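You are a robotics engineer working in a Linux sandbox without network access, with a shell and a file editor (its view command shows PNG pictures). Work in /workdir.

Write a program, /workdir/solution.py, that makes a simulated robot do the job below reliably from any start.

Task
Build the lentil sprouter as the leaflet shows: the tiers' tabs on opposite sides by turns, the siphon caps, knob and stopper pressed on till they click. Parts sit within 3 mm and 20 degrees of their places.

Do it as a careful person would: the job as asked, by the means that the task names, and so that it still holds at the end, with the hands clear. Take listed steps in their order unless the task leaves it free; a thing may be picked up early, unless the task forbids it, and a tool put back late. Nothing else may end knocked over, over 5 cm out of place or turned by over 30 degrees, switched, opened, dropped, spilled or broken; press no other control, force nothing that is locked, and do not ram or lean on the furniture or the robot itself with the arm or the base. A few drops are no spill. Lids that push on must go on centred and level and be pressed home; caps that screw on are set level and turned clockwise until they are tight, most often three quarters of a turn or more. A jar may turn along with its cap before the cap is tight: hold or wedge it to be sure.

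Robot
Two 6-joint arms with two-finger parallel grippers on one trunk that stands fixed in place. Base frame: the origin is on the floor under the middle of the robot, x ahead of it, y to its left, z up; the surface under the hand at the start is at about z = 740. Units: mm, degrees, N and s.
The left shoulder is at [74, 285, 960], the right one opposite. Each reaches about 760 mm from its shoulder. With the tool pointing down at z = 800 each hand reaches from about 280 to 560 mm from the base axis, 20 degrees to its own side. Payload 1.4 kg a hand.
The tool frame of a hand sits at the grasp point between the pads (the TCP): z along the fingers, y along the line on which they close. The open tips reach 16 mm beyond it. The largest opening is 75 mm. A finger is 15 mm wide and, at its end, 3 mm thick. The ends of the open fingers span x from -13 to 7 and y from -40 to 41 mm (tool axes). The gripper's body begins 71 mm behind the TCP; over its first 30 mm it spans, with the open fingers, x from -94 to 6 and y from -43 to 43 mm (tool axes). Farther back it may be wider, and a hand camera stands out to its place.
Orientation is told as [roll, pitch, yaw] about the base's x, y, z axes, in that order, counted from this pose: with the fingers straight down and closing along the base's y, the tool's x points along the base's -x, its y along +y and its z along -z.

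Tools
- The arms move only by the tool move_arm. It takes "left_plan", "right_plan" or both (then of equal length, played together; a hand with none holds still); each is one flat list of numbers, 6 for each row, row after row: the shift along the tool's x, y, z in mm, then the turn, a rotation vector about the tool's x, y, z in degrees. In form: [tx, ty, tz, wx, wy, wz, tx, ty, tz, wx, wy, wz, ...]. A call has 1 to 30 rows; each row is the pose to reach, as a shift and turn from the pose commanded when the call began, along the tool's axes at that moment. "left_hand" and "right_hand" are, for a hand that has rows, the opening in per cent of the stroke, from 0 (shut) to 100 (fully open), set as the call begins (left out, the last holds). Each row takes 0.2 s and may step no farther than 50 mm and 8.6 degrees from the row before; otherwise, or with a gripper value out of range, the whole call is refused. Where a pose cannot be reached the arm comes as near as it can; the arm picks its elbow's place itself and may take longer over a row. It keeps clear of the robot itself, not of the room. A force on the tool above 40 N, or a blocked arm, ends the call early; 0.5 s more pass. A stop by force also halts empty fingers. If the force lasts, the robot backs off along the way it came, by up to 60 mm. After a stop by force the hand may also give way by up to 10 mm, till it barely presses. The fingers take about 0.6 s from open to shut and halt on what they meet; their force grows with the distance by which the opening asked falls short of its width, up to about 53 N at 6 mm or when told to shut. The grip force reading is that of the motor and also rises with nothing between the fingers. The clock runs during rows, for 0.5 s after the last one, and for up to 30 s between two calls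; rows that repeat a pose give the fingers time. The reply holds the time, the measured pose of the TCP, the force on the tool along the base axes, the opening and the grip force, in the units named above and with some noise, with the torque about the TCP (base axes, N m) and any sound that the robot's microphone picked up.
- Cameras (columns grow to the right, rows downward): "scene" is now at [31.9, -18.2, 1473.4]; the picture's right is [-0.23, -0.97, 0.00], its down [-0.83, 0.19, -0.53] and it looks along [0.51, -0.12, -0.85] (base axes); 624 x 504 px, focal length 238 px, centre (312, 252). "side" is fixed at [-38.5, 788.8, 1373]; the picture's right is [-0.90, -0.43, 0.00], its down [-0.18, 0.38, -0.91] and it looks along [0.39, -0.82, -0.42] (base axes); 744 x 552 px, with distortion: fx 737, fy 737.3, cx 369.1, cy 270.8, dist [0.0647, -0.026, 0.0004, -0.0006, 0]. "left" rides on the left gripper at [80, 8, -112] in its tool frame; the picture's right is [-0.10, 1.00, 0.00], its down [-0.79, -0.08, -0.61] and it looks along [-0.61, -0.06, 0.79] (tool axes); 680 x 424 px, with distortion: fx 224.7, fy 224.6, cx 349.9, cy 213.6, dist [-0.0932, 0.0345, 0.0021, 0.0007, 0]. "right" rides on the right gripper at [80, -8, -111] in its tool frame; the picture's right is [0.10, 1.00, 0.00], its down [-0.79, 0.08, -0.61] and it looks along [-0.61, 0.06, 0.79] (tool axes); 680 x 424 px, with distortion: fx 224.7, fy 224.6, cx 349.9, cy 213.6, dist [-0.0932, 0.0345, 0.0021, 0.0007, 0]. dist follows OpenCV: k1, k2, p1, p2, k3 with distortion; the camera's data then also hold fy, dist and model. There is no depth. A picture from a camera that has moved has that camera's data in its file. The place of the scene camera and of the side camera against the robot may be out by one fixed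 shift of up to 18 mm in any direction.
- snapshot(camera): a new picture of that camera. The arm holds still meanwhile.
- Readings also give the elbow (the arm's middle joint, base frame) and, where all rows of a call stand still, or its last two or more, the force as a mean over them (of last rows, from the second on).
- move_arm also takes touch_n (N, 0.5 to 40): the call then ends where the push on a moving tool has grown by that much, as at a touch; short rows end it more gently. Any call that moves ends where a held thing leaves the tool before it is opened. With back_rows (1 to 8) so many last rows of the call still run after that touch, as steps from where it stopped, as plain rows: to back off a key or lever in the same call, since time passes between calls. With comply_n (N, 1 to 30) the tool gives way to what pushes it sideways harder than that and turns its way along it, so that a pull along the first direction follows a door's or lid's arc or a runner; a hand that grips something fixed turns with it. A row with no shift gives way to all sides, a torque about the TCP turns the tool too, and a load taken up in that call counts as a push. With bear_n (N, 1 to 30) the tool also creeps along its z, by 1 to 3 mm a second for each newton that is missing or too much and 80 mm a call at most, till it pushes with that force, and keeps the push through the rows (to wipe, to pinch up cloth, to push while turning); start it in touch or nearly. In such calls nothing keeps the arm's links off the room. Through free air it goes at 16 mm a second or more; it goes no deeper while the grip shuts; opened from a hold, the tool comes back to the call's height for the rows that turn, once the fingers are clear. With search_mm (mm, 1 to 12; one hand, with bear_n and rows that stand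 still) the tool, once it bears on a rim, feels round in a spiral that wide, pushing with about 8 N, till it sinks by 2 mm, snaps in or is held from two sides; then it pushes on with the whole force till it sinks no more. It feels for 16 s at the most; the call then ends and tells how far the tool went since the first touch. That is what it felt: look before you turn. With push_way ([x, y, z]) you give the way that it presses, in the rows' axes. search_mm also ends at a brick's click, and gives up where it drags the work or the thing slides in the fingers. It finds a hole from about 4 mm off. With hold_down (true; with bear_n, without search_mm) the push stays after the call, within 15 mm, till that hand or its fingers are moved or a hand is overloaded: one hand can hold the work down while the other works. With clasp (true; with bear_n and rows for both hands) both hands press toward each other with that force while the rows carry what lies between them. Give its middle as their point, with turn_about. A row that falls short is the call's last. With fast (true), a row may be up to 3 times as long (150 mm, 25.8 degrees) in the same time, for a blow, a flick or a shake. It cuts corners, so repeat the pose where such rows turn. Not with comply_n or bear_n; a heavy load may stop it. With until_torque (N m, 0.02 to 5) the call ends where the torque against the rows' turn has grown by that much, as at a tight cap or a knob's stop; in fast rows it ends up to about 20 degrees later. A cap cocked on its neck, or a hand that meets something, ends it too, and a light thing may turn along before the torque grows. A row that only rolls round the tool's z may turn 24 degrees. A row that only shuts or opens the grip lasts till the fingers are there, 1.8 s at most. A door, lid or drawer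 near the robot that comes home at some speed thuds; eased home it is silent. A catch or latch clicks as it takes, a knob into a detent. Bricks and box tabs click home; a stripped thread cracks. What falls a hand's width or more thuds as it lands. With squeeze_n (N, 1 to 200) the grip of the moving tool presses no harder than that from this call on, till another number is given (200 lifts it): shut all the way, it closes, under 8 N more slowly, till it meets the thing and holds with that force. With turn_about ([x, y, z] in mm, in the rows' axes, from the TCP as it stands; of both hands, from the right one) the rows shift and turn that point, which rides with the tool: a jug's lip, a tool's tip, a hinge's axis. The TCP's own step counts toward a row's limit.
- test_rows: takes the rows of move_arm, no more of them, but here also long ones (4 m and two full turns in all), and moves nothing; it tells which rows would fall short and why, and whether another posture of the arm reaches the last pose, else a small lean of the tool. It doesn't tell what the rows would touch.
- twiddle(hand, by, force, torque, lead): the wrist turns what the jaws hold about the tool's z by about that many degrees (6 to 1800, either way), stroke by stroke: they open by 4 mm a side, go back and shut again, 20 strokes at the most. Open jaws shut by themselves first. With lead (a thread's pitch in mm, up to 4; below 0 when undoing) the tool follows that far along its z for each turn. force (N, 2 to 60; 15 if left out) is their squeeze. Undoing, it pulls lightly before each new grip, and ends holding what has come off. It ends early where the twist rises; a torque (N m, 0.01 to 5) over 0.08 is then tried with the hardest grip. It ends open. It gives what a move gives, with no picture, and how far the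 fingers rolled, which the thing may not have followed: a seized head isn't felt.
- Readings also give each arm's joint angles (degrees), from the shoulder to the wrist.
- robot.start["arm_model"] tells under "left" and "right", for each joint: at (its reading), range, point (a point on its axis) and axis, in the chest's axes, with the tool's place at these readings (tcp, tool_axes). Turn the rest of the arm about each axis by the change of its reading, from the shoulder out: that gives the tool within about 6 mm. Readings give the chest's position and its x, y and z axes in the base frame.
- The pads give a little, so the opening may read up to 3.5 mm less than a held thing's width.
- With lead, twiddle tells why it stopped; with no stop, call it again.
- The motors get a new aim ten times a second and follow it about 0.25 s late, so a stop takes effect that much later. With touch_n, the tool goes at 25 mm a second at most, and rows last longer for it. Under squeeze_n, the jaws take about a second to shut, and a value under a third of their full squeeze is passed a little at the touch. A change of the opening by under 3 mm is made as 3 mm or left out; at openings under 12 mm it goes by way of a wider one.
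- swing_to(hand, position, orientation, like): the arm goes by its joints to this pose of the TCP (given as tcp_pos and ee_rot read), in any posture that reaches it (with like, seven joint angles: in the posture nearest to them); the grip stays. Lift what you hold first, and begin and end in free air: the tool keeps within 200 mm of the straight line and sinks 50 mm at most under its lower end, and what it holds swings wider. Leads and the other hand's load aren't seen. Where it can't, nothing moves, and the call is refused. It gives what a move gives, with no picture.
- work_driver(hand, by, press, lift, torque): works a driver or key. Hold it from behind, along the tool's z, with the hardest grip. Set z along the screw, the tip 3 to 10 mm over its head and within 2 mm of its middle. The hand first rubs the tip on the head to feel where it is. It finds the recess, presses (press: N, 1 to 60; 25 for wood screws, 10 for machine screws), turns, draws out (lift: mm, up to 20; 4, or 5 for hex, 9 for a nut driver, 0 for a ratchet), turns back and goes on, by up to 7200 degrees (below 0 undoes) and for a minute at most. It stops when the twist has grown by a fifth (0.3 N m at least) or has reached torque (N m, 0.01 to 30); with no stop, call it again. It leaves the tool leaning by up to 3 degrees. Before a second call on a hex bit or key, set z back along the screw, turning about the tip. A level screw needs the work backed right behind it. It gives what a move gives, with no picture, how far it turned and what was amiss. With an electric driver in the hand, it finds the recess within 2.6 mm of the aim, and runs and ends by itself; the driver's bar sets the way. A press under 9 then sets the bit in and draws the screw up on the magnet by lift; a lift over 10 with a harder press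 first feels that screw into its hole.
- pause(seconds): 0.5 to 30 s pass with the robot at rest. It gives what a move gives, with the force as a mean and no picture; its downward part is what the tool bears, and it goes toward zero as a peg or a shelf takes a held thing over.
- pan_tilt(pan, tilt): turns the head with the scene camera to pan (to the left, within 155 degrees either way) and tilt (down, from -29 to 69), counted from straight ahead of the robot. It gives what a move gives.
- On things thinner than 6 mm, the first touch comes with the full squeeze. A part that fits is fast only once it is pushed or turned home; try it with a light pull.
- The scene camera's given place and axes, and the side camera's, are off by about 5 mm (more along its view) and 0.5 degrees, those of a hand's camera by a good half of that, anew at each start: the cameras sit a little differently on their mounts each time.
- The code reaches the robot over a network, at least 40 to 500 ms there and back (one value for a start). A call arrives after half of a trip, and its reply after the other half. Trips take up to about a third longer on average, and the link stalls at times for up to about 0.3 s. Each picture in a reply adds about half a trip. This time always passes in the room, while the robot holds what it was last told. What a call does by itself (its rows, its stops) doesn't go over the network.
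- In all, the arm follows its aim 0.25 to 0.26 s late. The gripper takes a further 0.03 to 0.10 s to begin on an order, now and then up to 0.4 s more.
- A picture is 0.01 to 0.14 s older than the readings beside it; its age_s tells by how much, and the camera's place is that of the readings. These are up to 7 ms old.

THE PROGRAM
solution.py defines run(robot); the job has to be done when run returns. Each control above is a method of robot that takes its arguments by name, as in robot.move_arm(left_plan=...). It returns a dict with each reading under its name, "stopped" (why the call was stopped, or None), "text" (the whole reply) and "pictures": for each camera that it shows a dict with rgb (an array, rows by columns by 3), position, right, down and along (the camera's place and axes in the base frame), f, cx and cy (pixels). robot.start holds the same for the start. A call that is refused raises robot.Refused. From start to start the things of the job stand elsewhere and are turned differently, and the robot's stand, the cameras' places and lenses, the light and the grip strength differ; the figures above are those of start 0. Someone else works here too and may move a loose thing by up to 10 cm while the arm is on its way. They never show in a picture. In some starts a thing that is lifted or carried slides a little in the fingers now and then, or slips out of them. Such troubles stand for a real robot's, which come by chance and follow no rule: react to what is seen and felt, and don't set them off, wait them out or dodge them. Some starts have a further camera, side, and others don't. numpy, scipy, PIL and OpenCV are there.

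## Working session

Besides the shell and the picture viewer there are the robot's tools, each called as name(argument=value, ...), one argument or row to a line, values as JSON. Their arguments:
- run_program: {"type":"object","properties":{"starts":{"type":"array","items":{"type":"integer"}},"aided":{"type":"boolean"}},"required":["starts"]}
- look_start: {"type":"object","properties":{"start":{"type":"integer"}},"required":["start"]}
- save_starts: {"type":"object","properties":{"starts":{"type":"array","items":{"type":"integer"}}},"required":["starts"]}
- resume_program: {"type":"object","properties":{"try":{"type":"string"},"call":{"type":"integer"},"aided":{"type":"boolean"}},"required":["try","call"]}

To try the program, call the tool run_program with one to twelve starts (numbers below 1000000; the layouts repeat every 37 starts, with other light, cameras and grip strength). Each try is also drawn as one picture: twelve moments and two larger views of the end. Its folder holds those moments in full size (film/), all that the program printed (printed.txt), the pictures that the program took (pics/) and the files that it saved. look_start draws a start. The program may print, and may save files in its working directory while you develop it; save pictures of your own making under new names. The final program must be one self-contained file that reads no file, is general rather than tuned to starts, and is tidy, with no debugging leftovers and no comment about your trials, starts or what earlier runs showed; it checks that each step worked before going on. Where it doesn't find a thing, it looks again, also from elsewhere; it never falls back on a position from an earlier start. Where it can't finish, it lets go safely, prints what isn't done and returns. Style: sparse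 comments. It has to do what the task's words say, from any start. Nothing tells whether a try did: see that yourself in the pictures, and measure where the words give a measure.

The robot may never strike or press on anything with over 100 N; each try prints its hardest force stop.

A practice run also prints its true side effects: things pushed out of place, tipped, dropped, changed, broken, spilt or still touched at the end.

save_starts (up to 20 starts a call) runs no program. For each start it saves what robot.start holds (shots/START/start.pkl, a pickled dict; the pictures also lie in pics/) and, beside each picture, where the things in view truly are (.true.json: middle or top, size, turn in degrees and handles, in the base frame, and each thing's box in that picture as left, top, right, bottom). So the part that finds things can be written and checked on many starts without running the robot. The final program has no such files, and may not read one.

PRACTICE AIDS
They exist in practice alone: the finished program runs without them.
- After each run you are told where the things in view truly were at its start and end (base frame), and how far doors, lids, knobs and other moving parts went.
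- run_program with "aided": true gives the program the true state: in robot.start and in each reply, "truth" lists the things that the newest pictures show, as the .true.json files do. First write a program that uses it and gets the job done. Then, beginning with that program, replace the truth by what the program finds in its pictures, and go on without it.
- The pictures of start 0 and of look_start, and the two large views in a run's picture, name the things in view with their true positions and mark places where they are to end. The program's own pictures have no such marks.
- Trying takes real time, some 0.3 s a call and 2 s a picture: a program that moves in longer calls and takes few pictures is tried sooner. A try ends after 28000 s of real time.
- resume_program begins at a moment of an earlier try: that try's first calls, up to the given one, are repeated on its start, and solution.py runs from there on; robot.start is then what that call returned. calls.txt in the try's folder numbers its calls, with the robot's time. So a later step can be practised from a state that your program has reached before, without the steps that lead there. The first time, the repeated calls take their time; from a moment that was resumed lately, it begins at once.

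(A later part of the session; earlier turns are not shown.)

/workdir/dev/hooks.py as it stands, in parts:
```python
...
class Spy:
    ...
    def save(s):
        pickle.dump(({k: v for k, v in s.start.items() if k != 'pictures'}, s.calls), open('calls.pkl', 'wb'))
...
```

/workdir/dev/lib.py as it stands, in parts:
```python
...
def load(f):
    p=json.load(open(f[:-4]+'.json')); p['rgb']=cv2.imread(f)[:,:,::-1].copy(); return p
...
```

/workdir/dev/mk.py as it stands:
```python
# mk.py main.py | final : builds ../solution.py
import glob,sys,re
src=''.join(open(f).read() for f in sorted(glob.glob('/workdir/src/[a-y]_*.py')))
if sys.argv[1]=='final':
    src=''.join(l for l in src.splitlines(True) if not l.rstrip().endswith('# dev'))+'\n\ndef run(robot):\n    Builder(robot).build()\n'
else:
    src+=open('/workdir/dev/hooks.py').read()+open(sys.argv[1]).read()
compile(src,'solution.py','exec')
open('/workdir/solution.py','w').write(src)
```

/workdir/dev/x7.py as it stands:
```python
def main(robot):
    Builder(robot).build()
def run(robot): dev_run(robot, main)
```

run_program(
  starts=[28,13,2],
  aided=true,
)

```text
start 28: the program ran to its end; ended at 265 s after 171 calls; force stops 0; side effects: none; picture: runs/037_start28/film.png
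truly, at the start (base frame, mm): sprouter catch bowl middle [508.0, -118.0, 765.0], turned -89.0 degrees; green sprouting tier middle [540.0, -290.0, 761.0], turned -9.0 degrees; yellow sprouting tier middle [382.0, 132.0, 761.0], turned 40.0 degrees; orange sprouting tier middle [536.0, 68.0, 761.0], turned 18.0 degrees; sprouter lid middle [333.0, -366.0, 752.0], turned 171.0 degrees; siphon cap middle [447.0, -5.0, 751.0], turned -111.0 degrees; siphon cap middle [381.0, -162.0, 751.0], turned -70.0 degrees; siphon cap middle [411.0, -224.0, 749.0], turned -152.0 degrees; wooden lid knob middle [310.0, -162.0, 754.0], turned 175.0 degrees; filler stopper middle [352.0, -234.0, 752.0], turned 55.0 degrees; wing nut middle [310.0, 399.0, 750.0], turned -59.0 degrees; wing nut middle [309.0, 484.0, 750.0], turned -119.0 degrees; stuffer crosshead middle [402.0, 320.0, 751.0], turned -85.0 degrees; vent cap middle [307.0, 259.0, 748.0], turned -89.0 degrees; stuffing nozzle middle [339.0, 584.0, 751.0], turned -89.0 degrees; stuffer piston middle [541.0, 352.0, 822.0], turned -149.0 degrees
truly, at the end (base frame, mm): sprouter catch bowl middle [508.0, -118.0, 765.0], turned -89.0 degrees; green sprouting tier middle [509.0, -129.0, 805.0], turned -90.0 degrees; yellow sprouting tier middle [510.0, -110.0, 841.0], turned 87.0 degrees; orange sprouting tier middle [536.0, 68.0, 761.0], turned 18.0 degrees; sprouter lid middle [333.0, -366.0, 752.0], turned 171.0 degrees; siphon cap middle [381.0, -162.0, 751.0], turned -70.0 degrees; siphon cap middle [411.0, -224.0, 749.0], turned -152.0 degrees; wooden lid knob middle [310.0, -162.0, 754.0], turned 175.0 degrees; filler stopper middle [352.0, -234.0, 752.0], turned 55.0 degrees; wing nut middle [309.0, 484.0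, 750.0], turned -119.0 degrees; wing nut middle [310.0, 399.0, 750.0], turned -59.0 degrees; stuffing nozzle middle [339.0, 584.0, 751.0], turned -89.0 degrees; vent cap middle [307.0, 259.0, 748.0], turned -89.0 degrees; stuffer crosshead middle [402.0, 320.0, 751.0], turned -85.0 degrees; stuffer stand middle [500.0, 512.0, 824.0], turned -89.0 degrees
The sprouter is built.
calls 171 time 265.3 cpu 39

start 13: the program ran to its end; ended at 308 s after 190 calls; force stops 0; side effects: none; picture: runs/037_start13/film.png
truly, at the start (base frame, mm): sprouter catch bowl middle [543.0, 176.0, 765.0], turned -44.0 degrees; green sprouting tier middle [687.0, 77.0, 761.0], turned 36.0 degrees; yellow sprouting tier middle [278.0, 247.0, 761.0], turned 115.0 degrees; orange sprouting tier middle [439.0, 300.0, 761.0], turned 87.0 degrees; sprouter lid middle [578.0, -61.0, 752.0], turned -24.0 degrees; siphon cap middle [395.0, 142.0, 749.0], turned 33.0 degrees; siphon cap middle [487.0, 74.0, 751.0], turned -39.0 degrees; siphon cap middle [567.0, 48.0, 749.0], turned -147.0 degrees; wooden lid knob middle [387.0, 10.0, 754.0], turned -121.0 degrees; filler stopper middle [341.0, 97.0, 752.0], turned 21.0 degrees; hand wheel middle [270.0, 433.0, 752.0], turned -44.0 degrees; stuffer crosshead middle [157.0, 410.0, 751.0], turned -40.0 degrees; stuffer piston middle [234.0, 532.0, 822.0], turned -104.0 degrees
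truly, at the end (base frame, mm): sprouter catch bowl middle [543.0, 176.0, 765.0], turned -44.0 degrees; green sprouting tier middle [550.0, 168.0, 805.0], turned -48.0 degrees; yellow sprouting tier middle [278.0, 247.0, 761.0], turned 115.0 degrees; orange sprouting tier middle [439.0, 300.0, 761.0], turned 87.0 degrees; sprouter lid middle [578.0, -61.0, 752.0], turned -24.0 degrees; siphon cap middle [395.0, 142.0, 749.0], turned 33.0 degrees; siphon cap middle [487.0, 74.0, 751.0], turned -39.0 degrees; siphon cap middle [559.0, 157.0, 805.0], turned 120.0 degrees; wooden lid knob middle [387.0, 10.0, 754.0], turned -121.0 degrees; filler stopper middle [341.0, 97.0, 752.0], turned 21.0 degrees; stuffer crosshead middle [157.0, 410.0, 751.0], turned -40.0 degrees; hand wheel middle [270.0, 433.0, 752.0], turned -44.0 degrees; stuffer piston middle [234.0, 532.0, 822.0], turned -104.0 degrees
The sprouter is built.
calls 190 time 308.3 cpu 42

start 2: the program ran to its end; ended at 409 s after 253 calls; force stops 0; side effects: none; picture: runs/037_start2/film.png
truly, at the start (base frame, mm): sprouter catch bowl middle [649.0, -189.0, 765.0], turned -89.0 degrees; green sprouting tier middle [682.0, -360.0, 761.0], turned -9.0 degrees; yellow sprouting tier middle [497.0, 58.0, 761.0], turned 58.0 degrees; orange sprouting tier middle [675.0, -11.0, 761.0], turned 6.0 degrees; sprouter lid middle [507.0, -381.0, 752.0], turned -69.0 degrees; siphon cap middle [463.0, -172.0, 749.0], turned -164.0 degrees; siphon cap middle [582.0, -272.0, 751.0], turned -109.0 degrees; siphon cap middle [453.0, -244.0, 749.0], turned -149.0 degrees; wooden lid knob middle [400.0, -151.0, 754.0], turned -168.0 degrees; filler stopper middle [428.0, -279.0, 752.0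], turned 11.0 degrees; vent cap middle [449.0, 188.0, 748.0], turned -89.0 degrees; wing nut middle [452.0, 328.0, 750.0], turned -59.0 degrees; stuffer crosshead middle [543.0, 250.0, 751.0], turned -85.0 degrees
truly, at the end (base frame, mm): sprouter catch bowl middle [578.0, -159.0, 765.0], turned -91.0 degrees; green sprouting tier middle [580.0, -169.0, 805.0], turned -87.0 degrees; yellow sprouting tier middle [579.0, -150.0, 841.0], turned 93.0 degrees; orange sprouting tier middle [675.0, -11.0, 761.0], turned 6.0 degrees; sprouter lid middle [507.0, -381.0, 752.0], turned -69.0 degrees; siphon cap middle [580.0, -183.0, 805.0], turned -177.0 degrees; siphon cap middle [582.0, -272.0, 751.0], turned -109.0 degrees; siphon cap middle [453.0, -244.0, 749.0], turned -149.0 degrees; wooden lid knob middle [400.0, -151.0, 754.0], turned -168.0 degrees; filler stopper middle [428.0, -279.0, 752.0], turned 11.0 degrees; wing nut middle [451.0, 413.0, 750.0], turned -119.0 degrees; wing nut middle [452.0, 328.0, 750.0], turned -59.0 degrees; stuffing nozzle middle [480.0, 514.0, 751.0], turned -89.0 degrees
The sprouter is built.
calls 253 time 409.4 cpu 63
```

```bash
cd /workdir/runs; for s in 28 13 2; do echo == $s; grep -E "choose|TROUBLE|DONE|set down|grip " 037_start$s/out.txt | cut -c1-150; done; cat ../dev/res.py
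```

```text
== 28
 23   31.2 DONE finding the parts
 26   47.5 DONE placing the bowl
 29   52.2 choose right green tier 316 merit 254 of 469, cost 0 lean 10 [-3.77 56.9  66.26 49.13 91.76 -6.15] [ 22.95  43.51  79.68  61.   102.2  101.
 39   62.5 grip green tier [-0.98 -0.17  0.73 -0.14  0.27 -0.11]
 54   85.9 DONE stacking the green tier
 60   93.1 choose right siphon cap 133 merit 242 of 369, cost 0 lean 25 [37.78 47.93 88.15 20.86 90.98 -2.05] [ 23.09  43.12  82.86  37.3  109.11  40.
 69  104.1 grip siphon cap [ 0.66  0.55  0.16  0.1  -0.17 -0.12]
 86  127.1 DONE pressing a cap into the green tier
 91  141.1 choose left yellow tier 512 merit 254 of 496, cost -26 lean 10 [-27.31  24.81 122.94  34.4   99.77 102.44] [-50.28  57.21  64.75  53.05  81
124  191.3 grip yellow tier [-0.3  -0.05  0.37  0.13 -0.09  0.06]
132  208.4 set down [ 0.15 -0.05  0.82]
142  224.8 choose right yellow tier 494 merit 254 of 469, cost 0 lean 10 [36.54 38.6  99.6  33.98 92.83  4.5 ] [ 20.95  41.55  74.69  64.79 102.34  82
151  234.2 grip yellow tier [ 1.05  0.6   0.57 -0.07  0.15  0.38]
168  259.2 DONE stacking the yellow tier
== 13
 23   37.2 DONE finding the parts
 26   50.3 DONE placing the bowl
 32   58.2 choose left green tier 26 merit 236 of 451, cost 0 lean 50 [-26.5   71.49  49.4    8.71  81.12 -10.51] [ -2.33  45.86  82.55  52.99 140.4  
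 44   70.7 grip green tier [-0.36  0.43 -1.57  0.04  0.12 -0.17]
 67  108.7 DONE stacking the green tier
 75  121.2 choose right siphon cap 13 merit 232 of 26, cost 394 lean 48 [35.69 60.83 76.06 -4.74 94.22  3.81] [ 48.55  73.9   45.18  32.96  49.25 -50.
106  159.9 grip siphon cap [ 0.35  0.03 -2.39  0.15  0.14 -0.21]
113  173.3 set down [-0.86  3.81  0.44]
126  194.4 choose left siphon cap 66 merit 85 of 293, cost 7 lean 42 [ -4.35  22.99 145.44 -20.98 120.15  36.27] [ 16.29  32.97 135.58  -8.49  61.83  
136  213.6 grip siphon cap [ -1.26  -3.57   1.11 -19.87   0.12  -0.12]
145  229.1 set down [-2.    2.49  3.81]
158  258.3 choose left siphon cap 48 merit 237 of 364, cost 0 lean 30 [ 27.99  28.65 123.61  11.77  64.19 -60.3 ] [-11.48  47.44  75.64  35.04 112.44 
166  271.3 grip siphon cap [-0.93  0.15  0.53 -0.06  0.19  0.03]
187  302.1 DONE pressing a cap into the green tier
== 2
 23   34.0 DONE finding the parts
 26   52.0 choose right bowl 144 merit 249 of 547, cost -83 lean 25 [ 12.44  64.77  49.24  43.53  74.76 -29.51] [ 18.24  47.54  82.3   26.35  76.83 -2
 36   67.5 grip bowl [ 0.19  0.22  3.48 -0.03 -0.28 -0.19]
 43   78.0 set down [ 0.58  0.31 -2.33]
 50   85.1 DONE placing the bowl
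 53   90.0 choose right green tier 100 merit 246 of 461, cost 0 lean 35 [ -8.35  64.66  53.1   40.16  60.19 -48.89] [ 23.86  60.23  51.41  43.54 116.5
 63  102.1 grip green tier [-0.07 -0.11  0.83  0.13 -0.05 -0.17]
 77  122.4 DONE stacking the green tier
 83  130.3 choose right siphon cap 72 merit 228 of 131, cost 289 lean 24 [ 12.79  45.17  92.83  40.67  65.3  -87.25] [ 36.63  50.02  83.15  48.31 112.
 93  152.1 grip siphon cap [-1.67 -0.32  0.   -0.2   0.11  0.06]
101  171.2 set down [ 0.15 -0.14 -1.28]
111  185.3 choose right siphon cap 86 merit 232 of 440, cost 6 lean 48 [ 33.27  33.75 134.36 -37.79  92.42   7.51] [ 48.88  55.42  83.25  44.97 118.36
123  206.3 grip siphon cap [ 0.67 -0.    0.53 -0.02 -0.37 -0.04]
131  223.4 set down [ 2.03 -1.26  0.11]
141  237.8 choose right siphon cap 268 merit 247 of 372, cost 0 lean 20 [ 35.03  48.44  84.31  47.46 108.98 100.64] [13.1  55.08 59.86 44.68 96.57 24.
150  249.8 grip siphon cap [-0.47  0.07 -0.35 -0.08  0.07  0.21]
168  274.2 DONE pressing a cap into the green tier
173  285.3 choose left yellow tier 373 merit 254 of 466, cost 3 lean 10 [-31.09  46.35  85.22  48.36 100.    89.6 ] [-36.68  53.36  72.06  55.17  99.9
206  334.9 grip yellow tier [-0.56  0.    0.67  0.12 -0.03  0.11]
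213  345.2 set down [0.42 0.23 0.17]
223  367.0 choose right yellow tier 327 merit 254 of 469, cost 0 lean 15 [ 35.39  51.08  75.57  53.11 104.15  99.72] [10.37 52.86 54.15 58.19 96.95 32
232  380.8 grip yellow tier [ 0.04  0.11 -1.16  0.25 -0.04  0.25]
250  402.6 DONE stacking the yellow tier
# res.py RUNPREFIX : verdicts from the last truth in the logs (aided) and the troubles
exec(open('/workdir/dev/lib.py').read())
for d in sorted(glob.glob('/workdir/runs/%s*'%sys.argv[1])):
    L=open(d+'/out.txt').read().split('\n')
    pokes=''; 
    for l in L:
        w=l.split()
        if len(w)>2 and w[2]=='poke': pokes+='p'
        if len(w)>2 and w[2]=='pushed': pokes+='!' if w[3]=='True' else '?'
        if len(w)>2 and w[2]=='DONE': pokes+=' '
        if len(w)>2 and w[2]=='grip': pokes+='g'
        if len(w)>2 and w[2]=='TROUBLE': pokes+='T'
    print('==',os.path.basename(d),pokes.strip())
    for l in L:
        w=l.split()
        if len(w)>2 and (w[2] in ('TROUBLE','MOVED','STOPPED','NOT','TEST') or (w[2]=='HEARD' and w[3]!='snap') or l.split()[2:4]==['pressed','top']): print('  ',' '.join(w[:1]+w[2:])[:150])
        if len(w)>2 and w[2]=='held':
            v=np.array(l[l.index('[')+1:l.index(']')].split(),float); q=float(w[w.index('q')+1])
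            if norm(v)>3.5 or q<0.6: print('  ',' '.join(w[:1]+w[2:]))
```

```bash
cd /workdir/dev && python mk.py x7.py && cat hooks.py; ls ../runs/037_start2 | head -30
```

```text
# dev hooks
import pickle, sys, time, traceback
np.set_printoptions(precision=2, suppress=True, linewidth=220)
_LOG = [None]; _T = [0.0, 0]
def log(*a):
    print('%3d %6.1f' % (_T[1], _T[0]), *a, file=_LOG[0], flush=True)
class Spy:
    def __init__(s, robot):
        s.r = robot; s.start = robot.start; s.Refused = robot.Refused; s.calls = []; s.truth = robot.start.get('truth')
        _LOG[0] = open('out.txt', 'w')
    def __getattr__(s, name):
        def call(**kw):
            r = getattr(s.r, name)(**kw); _T[1] += 1; _T[0] = r.get('time_s', _T[0])
            if r.get('truth') is not None: s.truth = r['truth']
            s.calls.append((name, kw, {k: (v if k != 'pictures' else {c: {a: b for a, b in p.items() if a != 'rgb'} for c, p in v.items()}) for k, v in r.items()}))
            return r
        return call
    def save(s):
        pickle.dump(({k: v for k, v in s.start.items() if k != 'pictures'}, s.calls), open('calls.pkl', 'wb'))
def save_state(cell, tag):
    robot = cell.robot; cell.robot = None; seen = [p.seen for p in cell.parts]; field = cell.room.field; cell.room.field = None
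    for a in cell.arms: a.robot = None
    for p in cell.parts: p.seen = None
    class P(pickle.Pickler):
        def persistent_id(s, o): return o.__name__ if isinstance(o, type) and o.__name__ in globals() and globals()[o.__name__] is o and o.__module__ == Part.__module__ else next((k for k in ('BOWL','TIER','LID','CAP','KNOB','STOPPER') if globals()[k] is o), None)
    with open('state_%03d_%s.pkl' % (_T[1], tag), 'wb') as f: P(f).dump(cell)
    cell.robot = robot; cell.room.field = field
    for a in cell.arms: a.robot = robot
    for p, s in zip(cell.parts, seen): p.seen = s
def load_state(path, robot=None):
    class U(pickle.Unpickler):
        def persistent_load(s, k): return globals()[k]
    cell = U(open(path, "rb")).load(); cell.robot = robot; cell.room.__dict__.setdefault("end", getattr(cell.room, "ends", [0])[0]); cell.room.build(cell.room.heights)
    for p in cell.parts: p.__dict__.setdefault("tumbled", False); p.__dict__.setdefault("turns", 0.0)
    cell.troubles = 0; cell.__dict__.setdefault("span", (70, 570)); cell.__dict__.setdefault("random", np.random.default_rng(0)); cell.__dict__.setdefault("ready", True)
    _T[1] = int(path.split('state_')[1][:3])
    for a in cell.arms:
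        a.robot = robot; a.clicked = False
        if robot and a.name + '_tcp_pos' in robot.start: a.note(robot.start)
    return cell
def dev_run(robot, main):
    spy = Spy(robot); t = time.process_time()
    try: main(spy)
    except Exception: print(traceback.format_exc()[-900:]); log(traceback.format_exc())
    spy.save(); print('calls', _T[1], 'time', _T[0], 'cpu', round(time.process_time() - t))
def tr(cell, *names):
    for t in cell.robot.truth or []:
        if any(all(w in t['name'] for w in n.split()) for n in names) and not ('lid' in names and 'knob' in t['name'] and 'knob' not in names): log('TRUTH', t['name'], np.array(t['centre']) - ('tier' in t['name']) * 10 * heading(t['yaw']), 'yaw', t['yaw'], 'tilt', t['tilt'], t['foot_top_z'])
def side(cell, *names):
    if cell.robot.truth is None: return
    cell.robot.snapshot(camera='side' if 'side' in cell.robot.start['pictures'] else 'scene'); tr(cell, *names)
calls.pkl
calls.txt
film
film.png
out.txt
pics
printed.txt
solution.py
state_023_done1.pkl
state_050_done2.pkl
state_067_over_green.pkl
state_077_done3.pkl
state_154_over_cap.pkl
state_168_done4.pkl
state_236_over_yellow.pkl
state_250_done11.pkl
```

run_program(
  starts=[40,41,42,43,44,45,46,47],
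)

```text
start 40: the program ran to its end; ended at 633 s after 385 calls; force stops 0; side effects: none; picture: runs/038_start40/film.png
truly, at the start (base frame, mm): sprouter catch bowl middle [508.0, -189.0, 765.0], turned -89.0 degrees; green sprouting tier middle [540.0, -360.0, 761.0], turned -9.0 degrees; yellow sprouting tier middle [367.0, 39.0, 761.0], turned 49.0 degrees; orange sprouting tier middle [533.0, -13.0, 761.0], turned 29.0 degrees; sprouter lid middle [366.0, -381.0, 752.0], turned -69.0 degrees; siphon cap middle [368.0, -132.0, 749.0], turned -97.0 degrees; siphon cap middle [341.0, -223.0, 749.0], turned -52.0 degrees; siphon cap middle [436.0, -291.0, 751.0], turned -102.0 degrees; wooden lid knob middle [287.0, -79.0, 754.0], turned 59.0 degrees; filler stopper middle [285.0, -168.0, 752.0], turned 62.0 degrees; vent cap middle [307.0, 188.0, 748.0], turned -89.0 degrees; hand wheel middle [497.0, 186.0, 752.0], turned -89.0 degrees; stuffer crosshead middle [402.0, 250.0, 751.0], turned -85.0 degrees; wing nut middle [310.0, 328.0, 750.0], turned -59.0 degrees; stuffer piston middle [541.0, 282.0, 822.0], turned -149.0 degrees
truly, at the end (base frame, mm): sprouter catch bowl middle [508.0, -189.0, 765.0], turned -89.0 degrees; green sprouting tier middle [508.0, -200.0, 805.0], turned -91.0 degrees; yellow sprouting tier middle [508.0, -180.0, 841.0], turned 89.0 degrees; orange sprouting tier middle [509.0, -200.0, 877.0], turned -88.0 degrees; sprouter lid middle [509.0, -190.0, 904.0], turned -88.0 degrees; siphon cap middle [508.0, -214.0, 805.0], turned -75.0 degrees; siphon cap middle [510.0, -214.0, 877.0], turned 57.0 degrees; siphon cap middle [508.0, -166.0, 841.0], turned -91.0 degrees; wooden lid knob middle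 [509.0, -190.0, 916.0], turned 51.0 degrees; filler stopper middle [510.0, -225.0, 915.0], turned 174.0 degrees; wing nut middle [309.0, 413.0, 750.0], turned -119.0 degrees; wing nut middle [310.0, 328.0, 750.0], turned -59.0 degrees; stuffing nozzle middle [339.0, 514.0, 751.0], turned -89.0 degrees; vent cap middle [307.0, 188.0, 748.0], turned -89.0 degrees; piston seal middle [401.0, 640.0, 745.0], turned -89.0 degrees; stuffer crosshead middle [402.0, 250.0, 751.0], turned -85.0 degrees
The sprouter is built.
calls 385 time 632.6 cpu 84

start 41: the program ran to its end; ended at 655 s after 419 calls; force stops 0; side effects: none; picture: runs/038_start41/film.png
truly, at the start (base frame, mm): sprouter catch bowl middle [614.0, -224.0, 765.0], turned -89.0 degrees; green sprouting tier middle [646.0, -396.0, 761.0], turned -9.0 degrees; yellow sprouting tier middle [459.0, 23.0, 761.0], turned 89.0 degrees; orange sprouting tier middle [647.0, -47.0, 761.0], turned 22.0 degrees; sprouter lid middle [470.0, -406.0, 752.0], turned -57.0 degrees; siphon cap middle [521.0, -154.0, 751.0], turned -52.0 degrees; siphon cap middle [451.0, -275.0, 751.0], turned -95.0 degrees; siphon cap middle [545.0, -318.0, 749.0], turned 149.0 degrees; wooden lid knob middle [393.0, -347.0, 754.0], turned -128.0 degrees; filler stopper middle [421.0, -235.0, 752.0], turned -110.0 degrees; vent cap middle [413.0, 153.0, 748.0], turned -89.0 degrees; stuffer crosshead middle [508.0, 214.0, 751.0], turned -85.0 degrees; wing nut middle [416.0, 293.0, 750.0], turned -59.0 degrees; hand wheel middle [604.0, 151.0, 752.0], turned -89.0 degrees
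truly, at the end (base frame, mm): sprouter catch bowl middle [614.0, -224.0, 765.0], turned -89.0 degrees; green sprouting tier middle [614.0, -235.0, 805.0], turned -91.0 degrees; yellow sprouting tier middle [615.0, -215.0, 841.0], turned 89.0 degrees; orange sprouting tier middle [616.0, -236.0, 877.0], turned -90.0 degrees; sprouter lid middle [616.0, -225.0, 904.0], turned -95.0 degrees; siphon cap middle [615.0, -201.0, 841.0], turned -73.0 degrees; siphon cap middle [616.0, -250.0, 877.0], turned -48.0 degrees; siphon cap middle [614.0, -249.0, 805.0], turned 159.0 degrees; wooden lid knob middle [616.0, -225.0, 916.0], turned 6.0 degrees; filler stopper middle [613.0, -260.0, 915.0], turned -27.0 degrees; wing nut middle [415.0, 378.0, 750.0], turned -119.0 degrees; stuffing nozzle middle [445.0, 478.0, 751.0], turned -89.0 degrees; wing nut middle [416.0, 293.0, 750.0], turned -59.0 degrees
The sprouter is built.
calls 419 time 654.7 cpu 74

start 42: the program ran to its end; ended at 733 s after 374 calls; force stops 0; side effects: none; picture: runs/038_start42/film.png
truly, at the start (base frame, mm): sprouter catch bowl middle [508.0, -189.0, 765.0], turned -89.0 degrees; green sprouting tier middle [540.0, -360.0, 761.0], turned -9.0 degrees; yellow sprouting tier middle [322.0, 30.0, 761.0], turned -65.0 degrees; orange sprouting tier middle [535.0, -17.0, 761.0], turned 11.0 degrees; sprouter lid middle [366.0, -381.0, 752.0], turned -69.0 degrees; siphon cap middle [387.0, -85.0, 749.0], turned 9.0 degrees; siphon cap middle [322.0, -203.0, 749.0], turned 152.0 degrees; siphon cap middle [361.0, -145.0, 751.0], turned -108.0 degrees; wooden lid knob middle [298.0, -242.0, 754.0], turned -26.0 degrees; filler stopper middle [282.0, -133.0, 752.0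], turned -68.0 degrees; vent cap middle [307.0, 188.0, 748.0], turned -89.0 degrees; hand wheel middle [497.0, 186.0, 752.0], turned -89.0 degrees; stuffer crosshead middle [401.0, 250.0, 751.0], turned -85.0 degrees; wing nut middle [310.0, 328.0, 750.0], turned -59.0 degrees; stuffer piston middle [541.0, 282.0, 822.0], turned -149.0 degrees
truly, at the end (base frame, mm): sprouter catch bowl middle [508.0, -189.0, 765.0], turned -89.0 degrees; green sprouting tier middle [509.0, -200.0, 805.0], turned -89.0 degrees; yellow sprouting tier middle [509.0, -180.0, 841.0], turned 90.0 degrees; orange sprouting tier middle [509.0, -200.0, 877.0], turned -88.0 degrees; sprouter lid middle [509.0, -189.0, 904.0], turned -88.0 degrees; siphon cap middle [509.0, -214.0, 805.0], turned 51.0 degrees; siphon cap middle [509.0, -166.0, 841.0], turned -151.0 degrees; siphon cap middle [509.0, -214.0, 877.0], turned 32.0 degrees; wooden lid knob middle [509.0, -189.0, 916.0], turned 105.0 degrees; filler stopper middle [510.0, -224.0, 915.0], turned 40.0 degrees; wing nut middle [309.0, 413.0, 750.0], turned -119.0 degrees; stuffing nozzle middle [339.0, 514.0, 751.0], turned -89.0 degrees; wing nut middle [310.0, 328.0, 750.0], turned -59.0 degrees; vent cap middle [307.0, 188.0, 748.0], turned -89.0 degrees; piston seal middle [401.0, 640.0, 745.0], turned -89.0 degrees; stuffer crosshead middle [401.0, 250.0, 751.0], turned -85.0 degrees
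The sprouter is built.
calls 374 time 732.4 cpu 78

start 43: the program ran to its end; ended at 716 s after 379 calls; force stops 0; side effects: none; picture: runs/038_start43/film.png
truly, at the start (base frame, mm): sprouter catch bowl middle [579.0, -189.0, 765.0], turned -89.0 degrees; green sprouting tier middle [611.0, -360.0, 761.0], turned -9.0 degrees; yellow sprouting tier middle [430.0, 4.0, 761.0], turned 59.0 degrees; orange sprouting tier middle [606.0, -17.0, 761.0], turned 11.0 degrees; sprouter lid middle [425.0, -395.0, 752.0], turned -48.0 degrees; siphon cap middle [451.0, -260.0, 749.0], turned -44.0 degrees; siphon cap middle [500.0, -112.0, 751.0], turned -78.0 degrees; siphon cap middle [510.0, -303.0, 749.0], turned 45.0 degrees; wooden lid knob middle [353.0, -241.0, 754.0], turned 76.0 degrees; filler stopper middle [378.0, -126.0, 752.0], turned -161.0 degrees; vent cap middle [378.0, 188.0, 748.0], turned -89.0 degrees; stuffer crosshead middle [472.0, 250.0, 751.0], turned -85.0 degrees; wing nut middle [381.0, 328.0, 750.0], turned -59.0 degrees; hand wheel middle [568.0, 186.0, 752.0], turned -89.0 degrees
truly, at the end (base frame, mm): sprouter catch bowl middle [579.0, -189.0, 765.0], turned -89.0 degrees; green sprouting tier middle [578.0, -200.0, 805.0], turned -91.0 degrees; yellow sprouting tier middle [578.0, -180.0, 841.0], turned 89.0 degrees; orange sprouting tier middle [579.0, -199.0, 877.0], turned -87.0 degrees; sprouter lid middle [579.0, -189.0, 904.0], turned -90.0 degrees; siphon cap middle [578.0, -166.0, 841.0], turned 10.0 degrees; siphon cap middle [579.0, -213.0, 877.0], turned -57.0 degrees; siphon cap middle [578.0, -214.0, 805.0], turned -19.0 degrees; wooden lid knob middle [579.0, -189.0, 916.0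], turned -156.0 degrees; filler stopper middle [579.0, -224.0, 915.0], turned -63.0 degrees; wing nut middle [380.0, 413.0, 750.0], turned -119.0 degrees; wing nut middle [381.0, 328.0, 750.0], turned -59.0 degrees; stuffing nozzle middle [410.0, 514.0, 751.0], turned -89.0 degrees; vent cap middle [378.0, 188.0, 748.0], turned -89.0 degrees
The sprouter is built.
calls 379 time 716.1 cpu 81

start 44: the program ran to its end; ended at 684 s after 456 calls; force stops 0; side effects: none; picture: runs/038_start44/film.png
truly, at the start (base frame, mm): sprouter catch bowl middle [543.0, 176.0, 765.0], turned -44.0 degrees; green sprouting tier middle [686.0, 61.0, 761.0], turned 10.0 degrees; yellow sprouting tier middle [294.0, 239.0, 761.0], turned 101.0 degrees; orange sprouting tier middle [440.0, 317.0, 761.0], turned 56.0 degrees; sprouter lid middle [592.0, -120.0, 752.0], turned -26.0 degrees; siphon cap middle [394.0, 118.0, 749.0], turned -26.0 degrees; siphon cap middle [446.0, 77.0, 751.0], turned -37.0 degrees; siphon cap middle [565.0, 62.0, 749.0], turned 52.0 degrees; wooden lid knob middle [363.0, 66.0, 754.0], turned -16.0 degrees; filler stopper middle [488.0, 29.0, 752.0], turned -84.0 degrees; hand wheel middle [270.0, 433.0, 752.0], turned -44.0 degrees; stuffer crosshead middle [157.0, 410.0, 751.0], turned -40.0 degrees; stuffer piston middle [234.0, 532.0, 822.0], turned -104.0 degrees; leaflet middle [716.0, 354.0, 873.0], turned -44.0 degrees
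truly, at the end (base frame, mm): sprouter catch bowl middle [543.0, 175.0, 765.0], turned -44.0 degrees; green sprouting tier middle [549.0, 168.0, 805.0], turned -46.0 degrees; yellow sprouting tier middle [536.0, 182.0, 841.0], turned 135.0 degrees; orange sprouting tier middle [550.0, 168.0, 877.0], turned -48.0 degrees; sprouter lid middle [544.0, 176.0, 904.0], turned -47.0 degrees; siphon cap middle [526.0, 192.0, 841.0], turned 93.0 degrees; siphon cap middle [560.0, 158.0, 877.0], turned -5.0 degrees; siphon cap middle [559.0, 157.0, 805.0], turned -8.0 degrees; wooden lid knob middle [544.0, 176.0, 916.0], turned 54.0 degrees; filler stopper middle [568.0, 150.0, 915.0], turned -61.0 degrees; stuffer crosshead middle [157.0, 410.0, 751.0], turned -40.0 degrees; hand wheel middle [270.0, 433.0, 752.0], turned -44.0 degrees; stuffer piston middle [234.0, 532.0, 822.0], turned -104.0 degrees
Trouble: the siphon cap has been moved.
The sprouter is built.
calls 456 time 683.7 cpu 94

start 45: the program ran to its end; ended at 865 s after 477 calls; force stops 0; side effects: none; picture: runs/038_start45/film.png
truly, at the start (base frame, mm): sprouter catch bowl middle [570.0, -209.0, 765.0], turned -118.0 degrees; green sprouting tier middle [546.0, -402.0, 761.0], turned -20.0 degrees; yellow sprouting tier middle [373.0, -39.0, 761.0], turned -136.0 degrees; orange sprouting tier middle [593.0, -6.0, 761.0], turned 48.0 degrees; sprouter lid middle [345.0, -451.0, 752.0], turned -25.0 degrees; siphon cap middle [404.0, -144.0, 749.0], turned -137.0 degrees; siphon cap middle [350.0, -221.0, 749.0], turned -144.0 degrees; siphon cap middle [443.0, -187.0, 749.0], turned 112.0 degrees; wooden lid knob middle [332.0, -139.0, 754.0], turned 114.0 degrees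; filler stopper middle [341.0, -286.0, 752.0], turned 150.0 degrees; vent cap middle [343.0, 153.0, 748.0], turned -89.0 degrees; stuffer crosshead middle [437.0, 214.0, 751.0], turned -85.0 degrees; hand wheel middle [533.0, 151.0, 752.0], turned -89.0 degrees; wing nut middle [346.0, 293.0, 750.0], turned -59.0 degrees; stuffer piston middle [576.0, 246.0, 822.0], turned -149.0 degrees; wing nut middle [345.0, 378.0, 750.0], turned -119.0 degrees
truly, at the end (base frame, mm): sprouter catch bowl middle [421.0, -331.0, 765.0], turned -117.0 degrees; green sprouting tier middle [420.0, -342.0, 805.0], turned -91.0 degrees; yellow sprouting tier middle [422.0, -323.0, 841.0], turned 88.0 degrees; orange sprouting tier middle [421.0, -342.0, 877.0], turned -90.0 degrees; sprouter lid middle [420.0, -331.0, 904.0], turned -89.0 degrees; siphon cap middle [421.0, -356.0, 877.0], turned 67.0 degrees; siphon cap middle [420.0, -356.0, 805.0], turned -144.0 degrees; siphon cap middle [422.0, -309.0, 841.0], turned -42.0 degrees; wooden lid knob middle [420.0, -331.0, 916.0], turned 136.0 degrees; filler stopper middle [420.0, -366.0, 915.0], turned -120.0 degrees; wing nut middle [345.0, 378.0, 750.0], turned -119.0 degrees; stuffing nozzle middle [374.0, 478.0, 751.0], turned -89.0 degrees; wing nut middle [346.0, 293.0, 750.0], turned -59.0 degrees; piston seal middle [436.0, 604.0, 745.0], turned -89.0 degrees; vent cap middle [343.0, 153.0, 748.0], turned -89.0 degrees
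The sprouter is built.
calls 477 time 864.9 cpu 118

start 46: the program ran to its end; ended at 727 s after 454 calls; force stops 0; side effects: none; picture: runs/038_start46/film.png
truly, at the start (base frame, mm): sprouter catch bowl middle [579.0, -260.0, 765.0], turned -89.0 degrees; green sprouting tier middle [611.0, -431.0, 761.0], turned -9.0 degrees; yellow sprouting tier middle [454.0, -25.0, 761.0], turned 27.0 degrees; orange sprouting tier middle [606.0, -75.0, 761.0], turned 30.0 degrees; sprouter lid middle [387.0, -407.0, 752.0], turned -29.0 degrees; siphon cap middle [457.0, -195.0, 749.0], turned -152.0 degrees; siphon cap middle [422.0, -294.0, 751.0], turned -72.0 degrees; siphon cap middle [490.0, -375.0, 749.0], turned -140.0 degrees; wooden lid knob middle [393.0, -220.0, 754.0], turned 179.0 degrees; filler stopper middle [378.0, -163.0, 752.0], turned 91.0 degrees; vent cap middle [378.0, 117.0, 748.0], turned -89.0 degrees; stuffer crosshead middle [472.0, 179.0, 751.0], turned -85.0 degrees; wing nut middle [381.0, 258.0, 750.0], turned -59.0 degrees; hand wheel middle [568.0, 115.0, 752.0], turned -89.0 degrees; wing nut middle [380.0, 343.0, 750.0], turned -119.0 degrees; stuffer piston middle [612.0, 211.0, 822.0], turned -149.0 degrees
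truly, at the end (base frame, mm): sprouter catch bowl middle [579.0, -260.0, 765.0], turned -89.0 degrees; green sprouting tier middle [580.0, -270.0, 805.0], turned -90.0 degrees; yellow sprouting tier middle [579.0, -251.0, 841.0], turned 88.0 degrees; orange sprouting tier middle [578.0, -271.0, 877.0], turned -90.0 degrees; sprouter lid middle [578.0, -261.0, 904.0], turned -93.0 degrees; siphon cap middle [580.0, -284.0, 805.0], turned 57.0 degrees; siphon cap middle [578.0, -285.0, 877.0], turned -4.0 degrees; siphon cap middle [579.0, -237.0, 841.0], turned 2.0 degrees; wooden lid knob middle [578.0, -261.0, 916.0], turned -53.0 degrees; filler stopper middle [577.0, -296.0, 915.0], turned -161.0 degrees; wing nut middle [380.0, 343.0, 750.0], turned -119.0 degrees; stuffing nozzle middle [410.0, 443.0, 751.0], turned -89.0 degrees; wing nut middle [381.0, 258.0, 750.0], turned -59.0 degrees; piston seal middle [472.0, 569.0, 745.0], turned -89.0 degrees
The sprouter is built.
calls 454 time 727.2 cpu 89

start 47: the program ran to its end; ended at 656 s after 424 calls; force stops 0; side effects: none; picture: runs/038_start47/film.png
truly, at the start (base frame, mm): sprouter catch bowl middle [508.0, -189.0, 765.0], turned -89.0 degrees; green sprouting tier middle [540.0, -360.0, 761.0], turned -9.0 degrees; yellow sprouting tier middle [373.0, 36.0, 761.0], turned 41.0 degrees; orange sprouting tier middle [535.0, -17.0, 761.0], turned 11.0 degrees; sprouter lid middle [328.0, -393.0, 752.0], turned -152.0 degrees; siphon cap middle [348.0, -115.0, 749.0], turned -3.0 degrees; siphon cap middle [360.0, -194.0, 751.0], turned -66.0 degrees; siphon cap middle [429.0, -278.0, 749.0], turned -156.0 degrees; wooden lid knob middle [292.0, -126.0, 754.0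], turned 167.0 degrees; filler stopper middle [282.0, -216.0, 752.0], turned -148.0 degrees; vent cap middle [307.0, 188.0, 748.0], turned -89.0 degrees; stuffer crosshead middle [401.0, 250.0, 751.0], turned -85.0 degrees; hand wheel middle [497.0, 186.0, 752.0], turned -89.0 degrees; wing nut middle [310.0, 328.0, 750.0], turned -59.0 degrees; stuffer piston middle [541.0, 282.0, 822.0], turned -149.0 degrees
truly, at the end (base frame, mm): sprouter catch bowl middle [508.0, -189.0, 765.0], turned -89.0 degrees; green sprouting tier middle [509.0, -199.0, 805.0], turned -86.0 degrees; yellow sprouting tier middle [509.0, -180.0, 841.0], turned 93.0 degrees; orange sprouting tier middle [509.0, -200.0, 877.0], turned -85.0 degrees; sprouter lid middle [509.0, -189.0, 904.0], turned -85.0 degrees; siphon cap middle [508.0, -166.0, 841.0], turned -47.0 degrees; siphon cap middle [511.0, -214.0, 877.0], turned 78.0 degrees; siphon cap middle [510.0, -213.0, 805.0], turned 45.0 degrees; wooden lid knob middle [509.0, -189.0, 916.0], turned 161.0 degrees; filler stopper middle [512.0, -224.0, 915.0], turned -25.0 degrees; wing nut middle [309.0, 413.0, 750.0], turned -119.0 degrees; wing nut middle [310.0, 328.0, 750.0], turned -59.0 degrees; stuffing nozzle middle [339.0, 514.0, 751.0], turned -89.0 degrees; vent cap middle [307.0, 188.0, 748.0], turned -89.0 degrees; stuffer crosshead middle [401.0, 250.0, 751.0], turned -85.0 degrees; piston seal middle [401.0, 640.0, 745.0], turned -89.0 degrees
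Trouble: the yellow tier has been moved.
The sprouter is built.
calls 424 time 655.9 cpu 88
```

look_start(
  start=45,
)

```text
time_s: 0.0
left_tcp_pos: [274.4, 10.7, 964.9]
left_ee_rot: [-0.1, -0.4, -0.2]
left_contact_force: [0.4, 0.8, 0.3]
left_wrist_torque: [-0.01, -0.01, -0.02]
left_finger_gap: 75.0
left_gripper_force: 0.0
left_joint angles: [48.4, 25.7, 0.0, 76.3, 77.7, 90.2, 48.2]
left_elbow: [149.1, 199.0, 1198.0]
right_tcp_pos: [299.3, -335.1, 964.9]
right_ee_rot: [0.2, -0.1, 0.3]
right_contact_force: [-0.1, 0.0, -0.4]
right_wrist_torque: [-0.02, 0.01, 0.03]
right_finger_gap: 75.0
right_gripper_force: 0.0
right_joint angles: [-7.1, 3.0, 0.0, 105.0, 72.0, 89.8, -7.4]
right_elbow: [92.9, -303.9, 1223.9]
chest position: [-0.0, -0.0, 960.1]
chest axes: [[1.0, 0.0, 0.0], [0.0, 1.0, 0.0], [0.0, 0.0, 1.0]]
head pan, tilt: [-19.9, 59.2]
pictures: runs/039_start45/pics/000_scene.png, runs/039_start45/pics/000_right.png, runs/039_start45/pics/000_left.png, runs/039_start45/pics/000_side.png
```

```bash
cd /workdir/dev; python res.py 038 | grep -v " held "; grep -E "bowl|make room" ../runs/038_start45/out.txt | grep -v sight | cut -c1-200 | head -20
```

```text
== 038_start40 gp ggp! gp gp! gp ggp! gp gpp! gp!
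== 038_start41 gp gggp! gp gp! gpgp gp! gp gp! gp!
== 038_start42 gp ggp! gp ggp! gp gp! gp gpp! gpp!
== 038_start43 gp ggp! gp ggp! gp gp! gp gpp! gp!
== 038_start44 gp ggp! gp Tgggp! gp gp! gp gp! gp!
   164 MOVED [] GONE ['siphon cap'] of 2
   166 MOVED [] GONE ['siphon cap'] of 2
   166 TROUBLE the siphon cap has been moved
== 038_start45 g gp ggp! gp ggp! gpgp ggp! gp gp! gp!
   75 MOVED [] GONE ['siphon cap'] of 7
   77 MOVED [] GONE ['siphon cap'] of 7
== 038_start46 gp gggp! gp gggp! gp gp! gp gp! gp!
   98 MOVED [('siphon cap', array([ 30.63, -139.33, 0.23]))] GONE [] of 4
== 038_start47 gp gggpp! Tgp ggp! gp gp! gp gpp! gp!
   149 MOVED [('yellow tier', array([61.57, 29.61, 0.97]))] GONE [] of 7
   151 MOVED [('yellow tier', array([61.52, 29.62, 0.95]))] GONE [] of 7
   151 TROUBLE the yellow tier has been moved
  5    8.9   find bowl 1.00 0.08 [ 587.34 -201.9   740.  ]
  5    8.9   find bowl 0.52 0.68 [ 335.34 -417.9   740.  ]
  5    8.9   find bowl 0.51 0.95 [575.34 262.1  740.  ]
 26   56.3 bowl sites [[ 426. -330.  740.]
 26   56.3 choose right bowl 330 merit 253 of 564, cost -95 lean 10 [  7.99  53.09  70.75  55.58 100.22  80.55] [-10.62  23.17 123.11  30.12  99.27  61.73]
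 35   80.9 grip bowl [-0.26  0.71  1.53  0.16 -0.41  0.08]
 47  101.6 DONE placing the bowl
```

View /workdir/runs/038_start45/film.png

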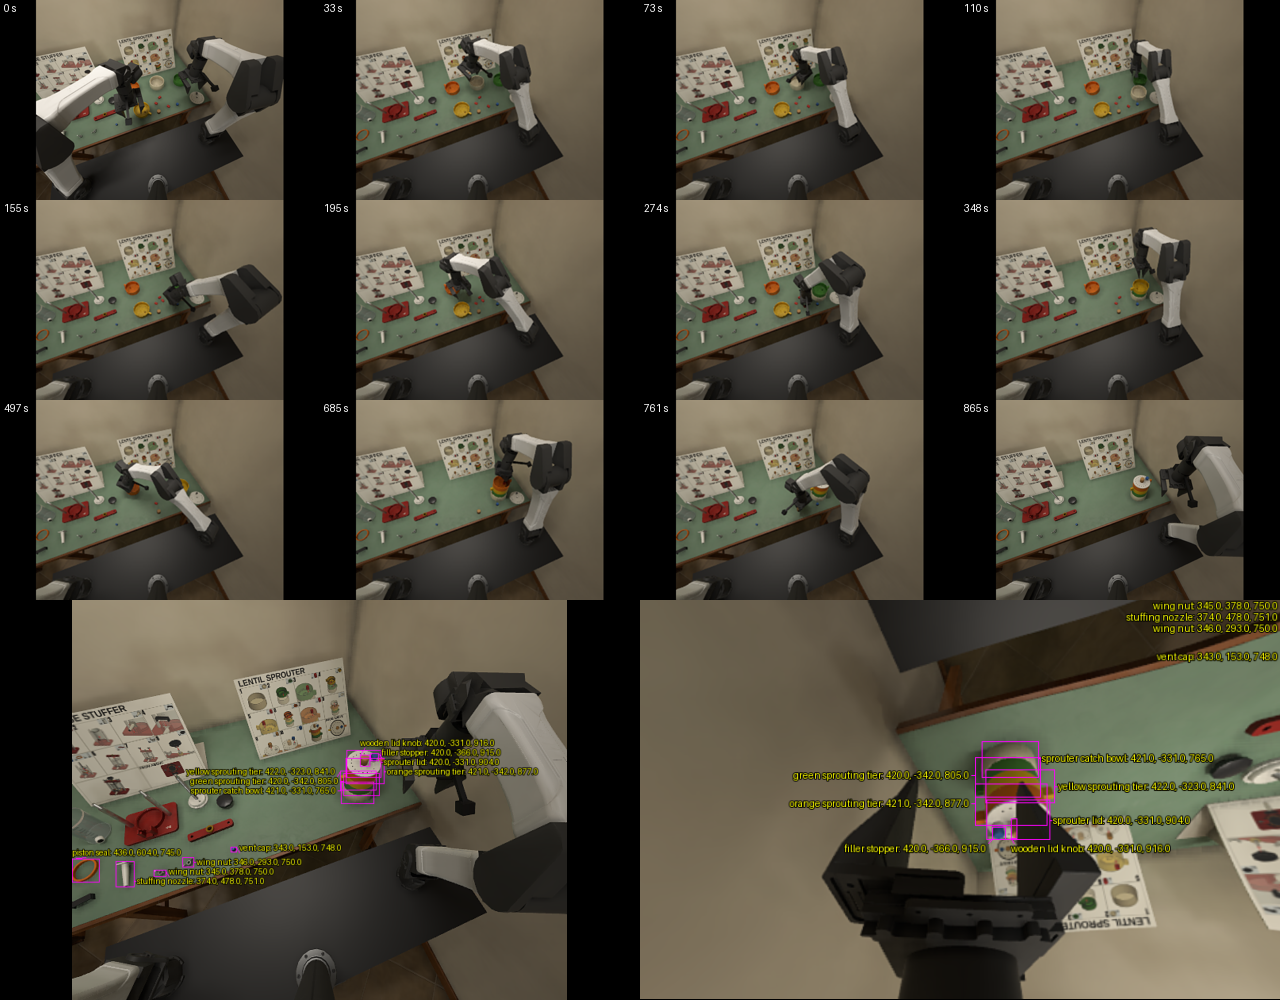

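View /workdir/runs/039_start45/pics/000_scene.png

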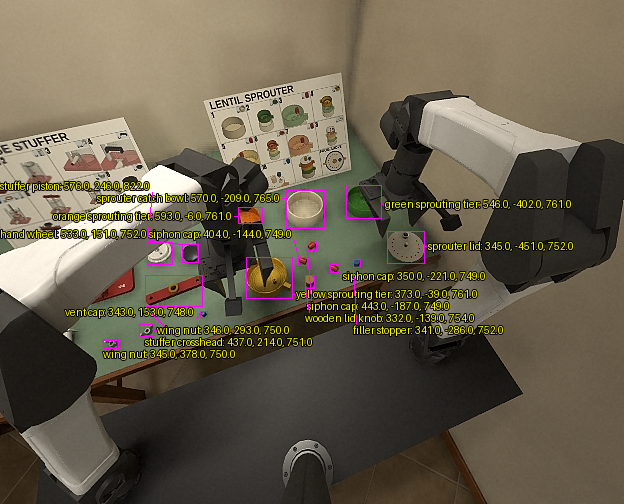

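```bash
cd /workdir; ls runs/039_start45/pics; ls shots | head -50 | tr '\n' ' '; python - <<'E'
import json,glob
for s in range(37):
    out=None
    for f in glob.glob(f'/workdir/shots/{s}/**/*.true.json',recursive=True):
        d=json.load(open(f))
        d=d if isinstance(d,list) else d.get('things',d)
        for t in d:
            if 'bowl' in t['name']: out=t
    if out: print(s,out['centre'],out['yaw'],end=' | ')
print(out)
E
```

```text
000_left.json
000_left.png
000_right.json
000_right.png
000_scene.json
000_scene.png
000_side.json
000_side.png
0 1 10 11 12 13 14 15 16 17 18 19 2 20 21 22 23 24 25 26 27 28 29 3 30 31 32 33 34 35 36 37 38 39 4 5 6 7 8 9 0 [579.0, -189.0, 765.0] -89.0 | 1 [543.0, 176.0, 765.0] -44.0 | 2 [649.0, -189.0, 765.0] -89.0 | 3 [508.0, -189.0, 765.0] -89.0 | 4 [614.0, -224.0, 765.0] -89.0 | 5 [508.0, -189.0, 765.0] -89.0 | 6 [579.0, -189.0, 765.0] -89.0 | 7 [543.0, 176.0, 765.0] -44.0 | 8 [570.0, -209.0, 765.0] -118.0 | 9 [579.0, -260.0, 765.0] -89.0 | 10 [508.0, -189.0, 765.0] -89.0 | 11 [508.0, -118.0, 765.0] -89.0 | 12 [543.0, -154.0, 765.0] -89.0 | 13 [543.0, 176.0, 765.0] -44.0 | 14 [508.0, -259.0, 765.0] -89.0 | 15 [579.0, -259.0, 765.0] -89.0 | 16 [543.0, -224.0, 765.0] -89.0 | 17 [597.0, -163.0, 765.0] -113.0 | 18 [529.0, -211.0, 765.0] -114.0 | 19 [543.0, -224.0, 765.0] -89.0 | 20 [508.0, -260.0, 765.0] -89.0 | 21 [576.0, -261.0, 765.0] -106.0 | 22 [600.0, -147.0, 765.0] -66.0 | 23 [608.0, -152.0, 765.0] -107.0 | 24 [508.0, -189.0, 765.0] -89.0 | 25 [500.0, -234.0, 765.0] -115.0 | 26 [543.0, 176.0, 765.0] -44.0 | 27 [579.0, -260.0, 765.0] -89.0 | 28 [508.0, -118.0, 765.0] -89.0 | 29 [507.0, -263.0, 765.0] -112.0 | 30 [508.0, -118.0, 765.0] -89.0 | 31 [579.0, -189.0, 765.0] -89.0 | 32 [508.0, -118.0, 765.0] -89.0 | 33 [508.0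, -189.0, 765.0] -89.0 | 34 [499.0, -109.0, 765.0] -80.0 | 35 [648.0, -192.0, 765.0] -102.0 | 36 [538.0, 161.0, 765.0] -20.0 | {'name': 'sprouter catch bowl', 'centre': [538.0, 161.0, 765.0], 'size': [120.0, 120.0, 50.0], 'yaw': -20.0, 'tilt': 0, 'foot_top_z': [740.0, 790.0], 'box': [296, 211, 354, 271]}
```

```bash
cd /workdir/runs/038_start45; ls pics | grep png | sed -n 1,40p | tr '\n' ' '; python - <<'E'
from PIL import Image
import glob
fs=sorted(glob.glob('pics/*right.png'))
sel=fs[9:17]
W=Image.new('RGB',(680*2,424*3))
for i,f in enumerate(sel[:6]):
    W.paste(Image.open(f),((i%2)*680,(i//2)*424))
W.save('/workdir/dev/tmp_bowl.png')
E
```

```text
000_left.png 000_right.png 000_scene.png 000_side.png 006_scene.png 009_right.png 013_right.png 017_right.png 021_right.png 025_right.png 028_right.png 033_right.png 038_right.png 041_right.png 044_right.png 050_right.png 060_right.png 064_right.png 068_right.png 070_right.png 072_right.png 079_right.png 092_right.png 095_right.png 097_right.png 101_right.png 105_right.png 108_right.png 112_right.png 115_right.png 118_right.png 122_right.png 126_right.png 129_right.png 132_right.png 136_right.png 139_right.png 143_right.png 145_right.png 147_right.png 
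```

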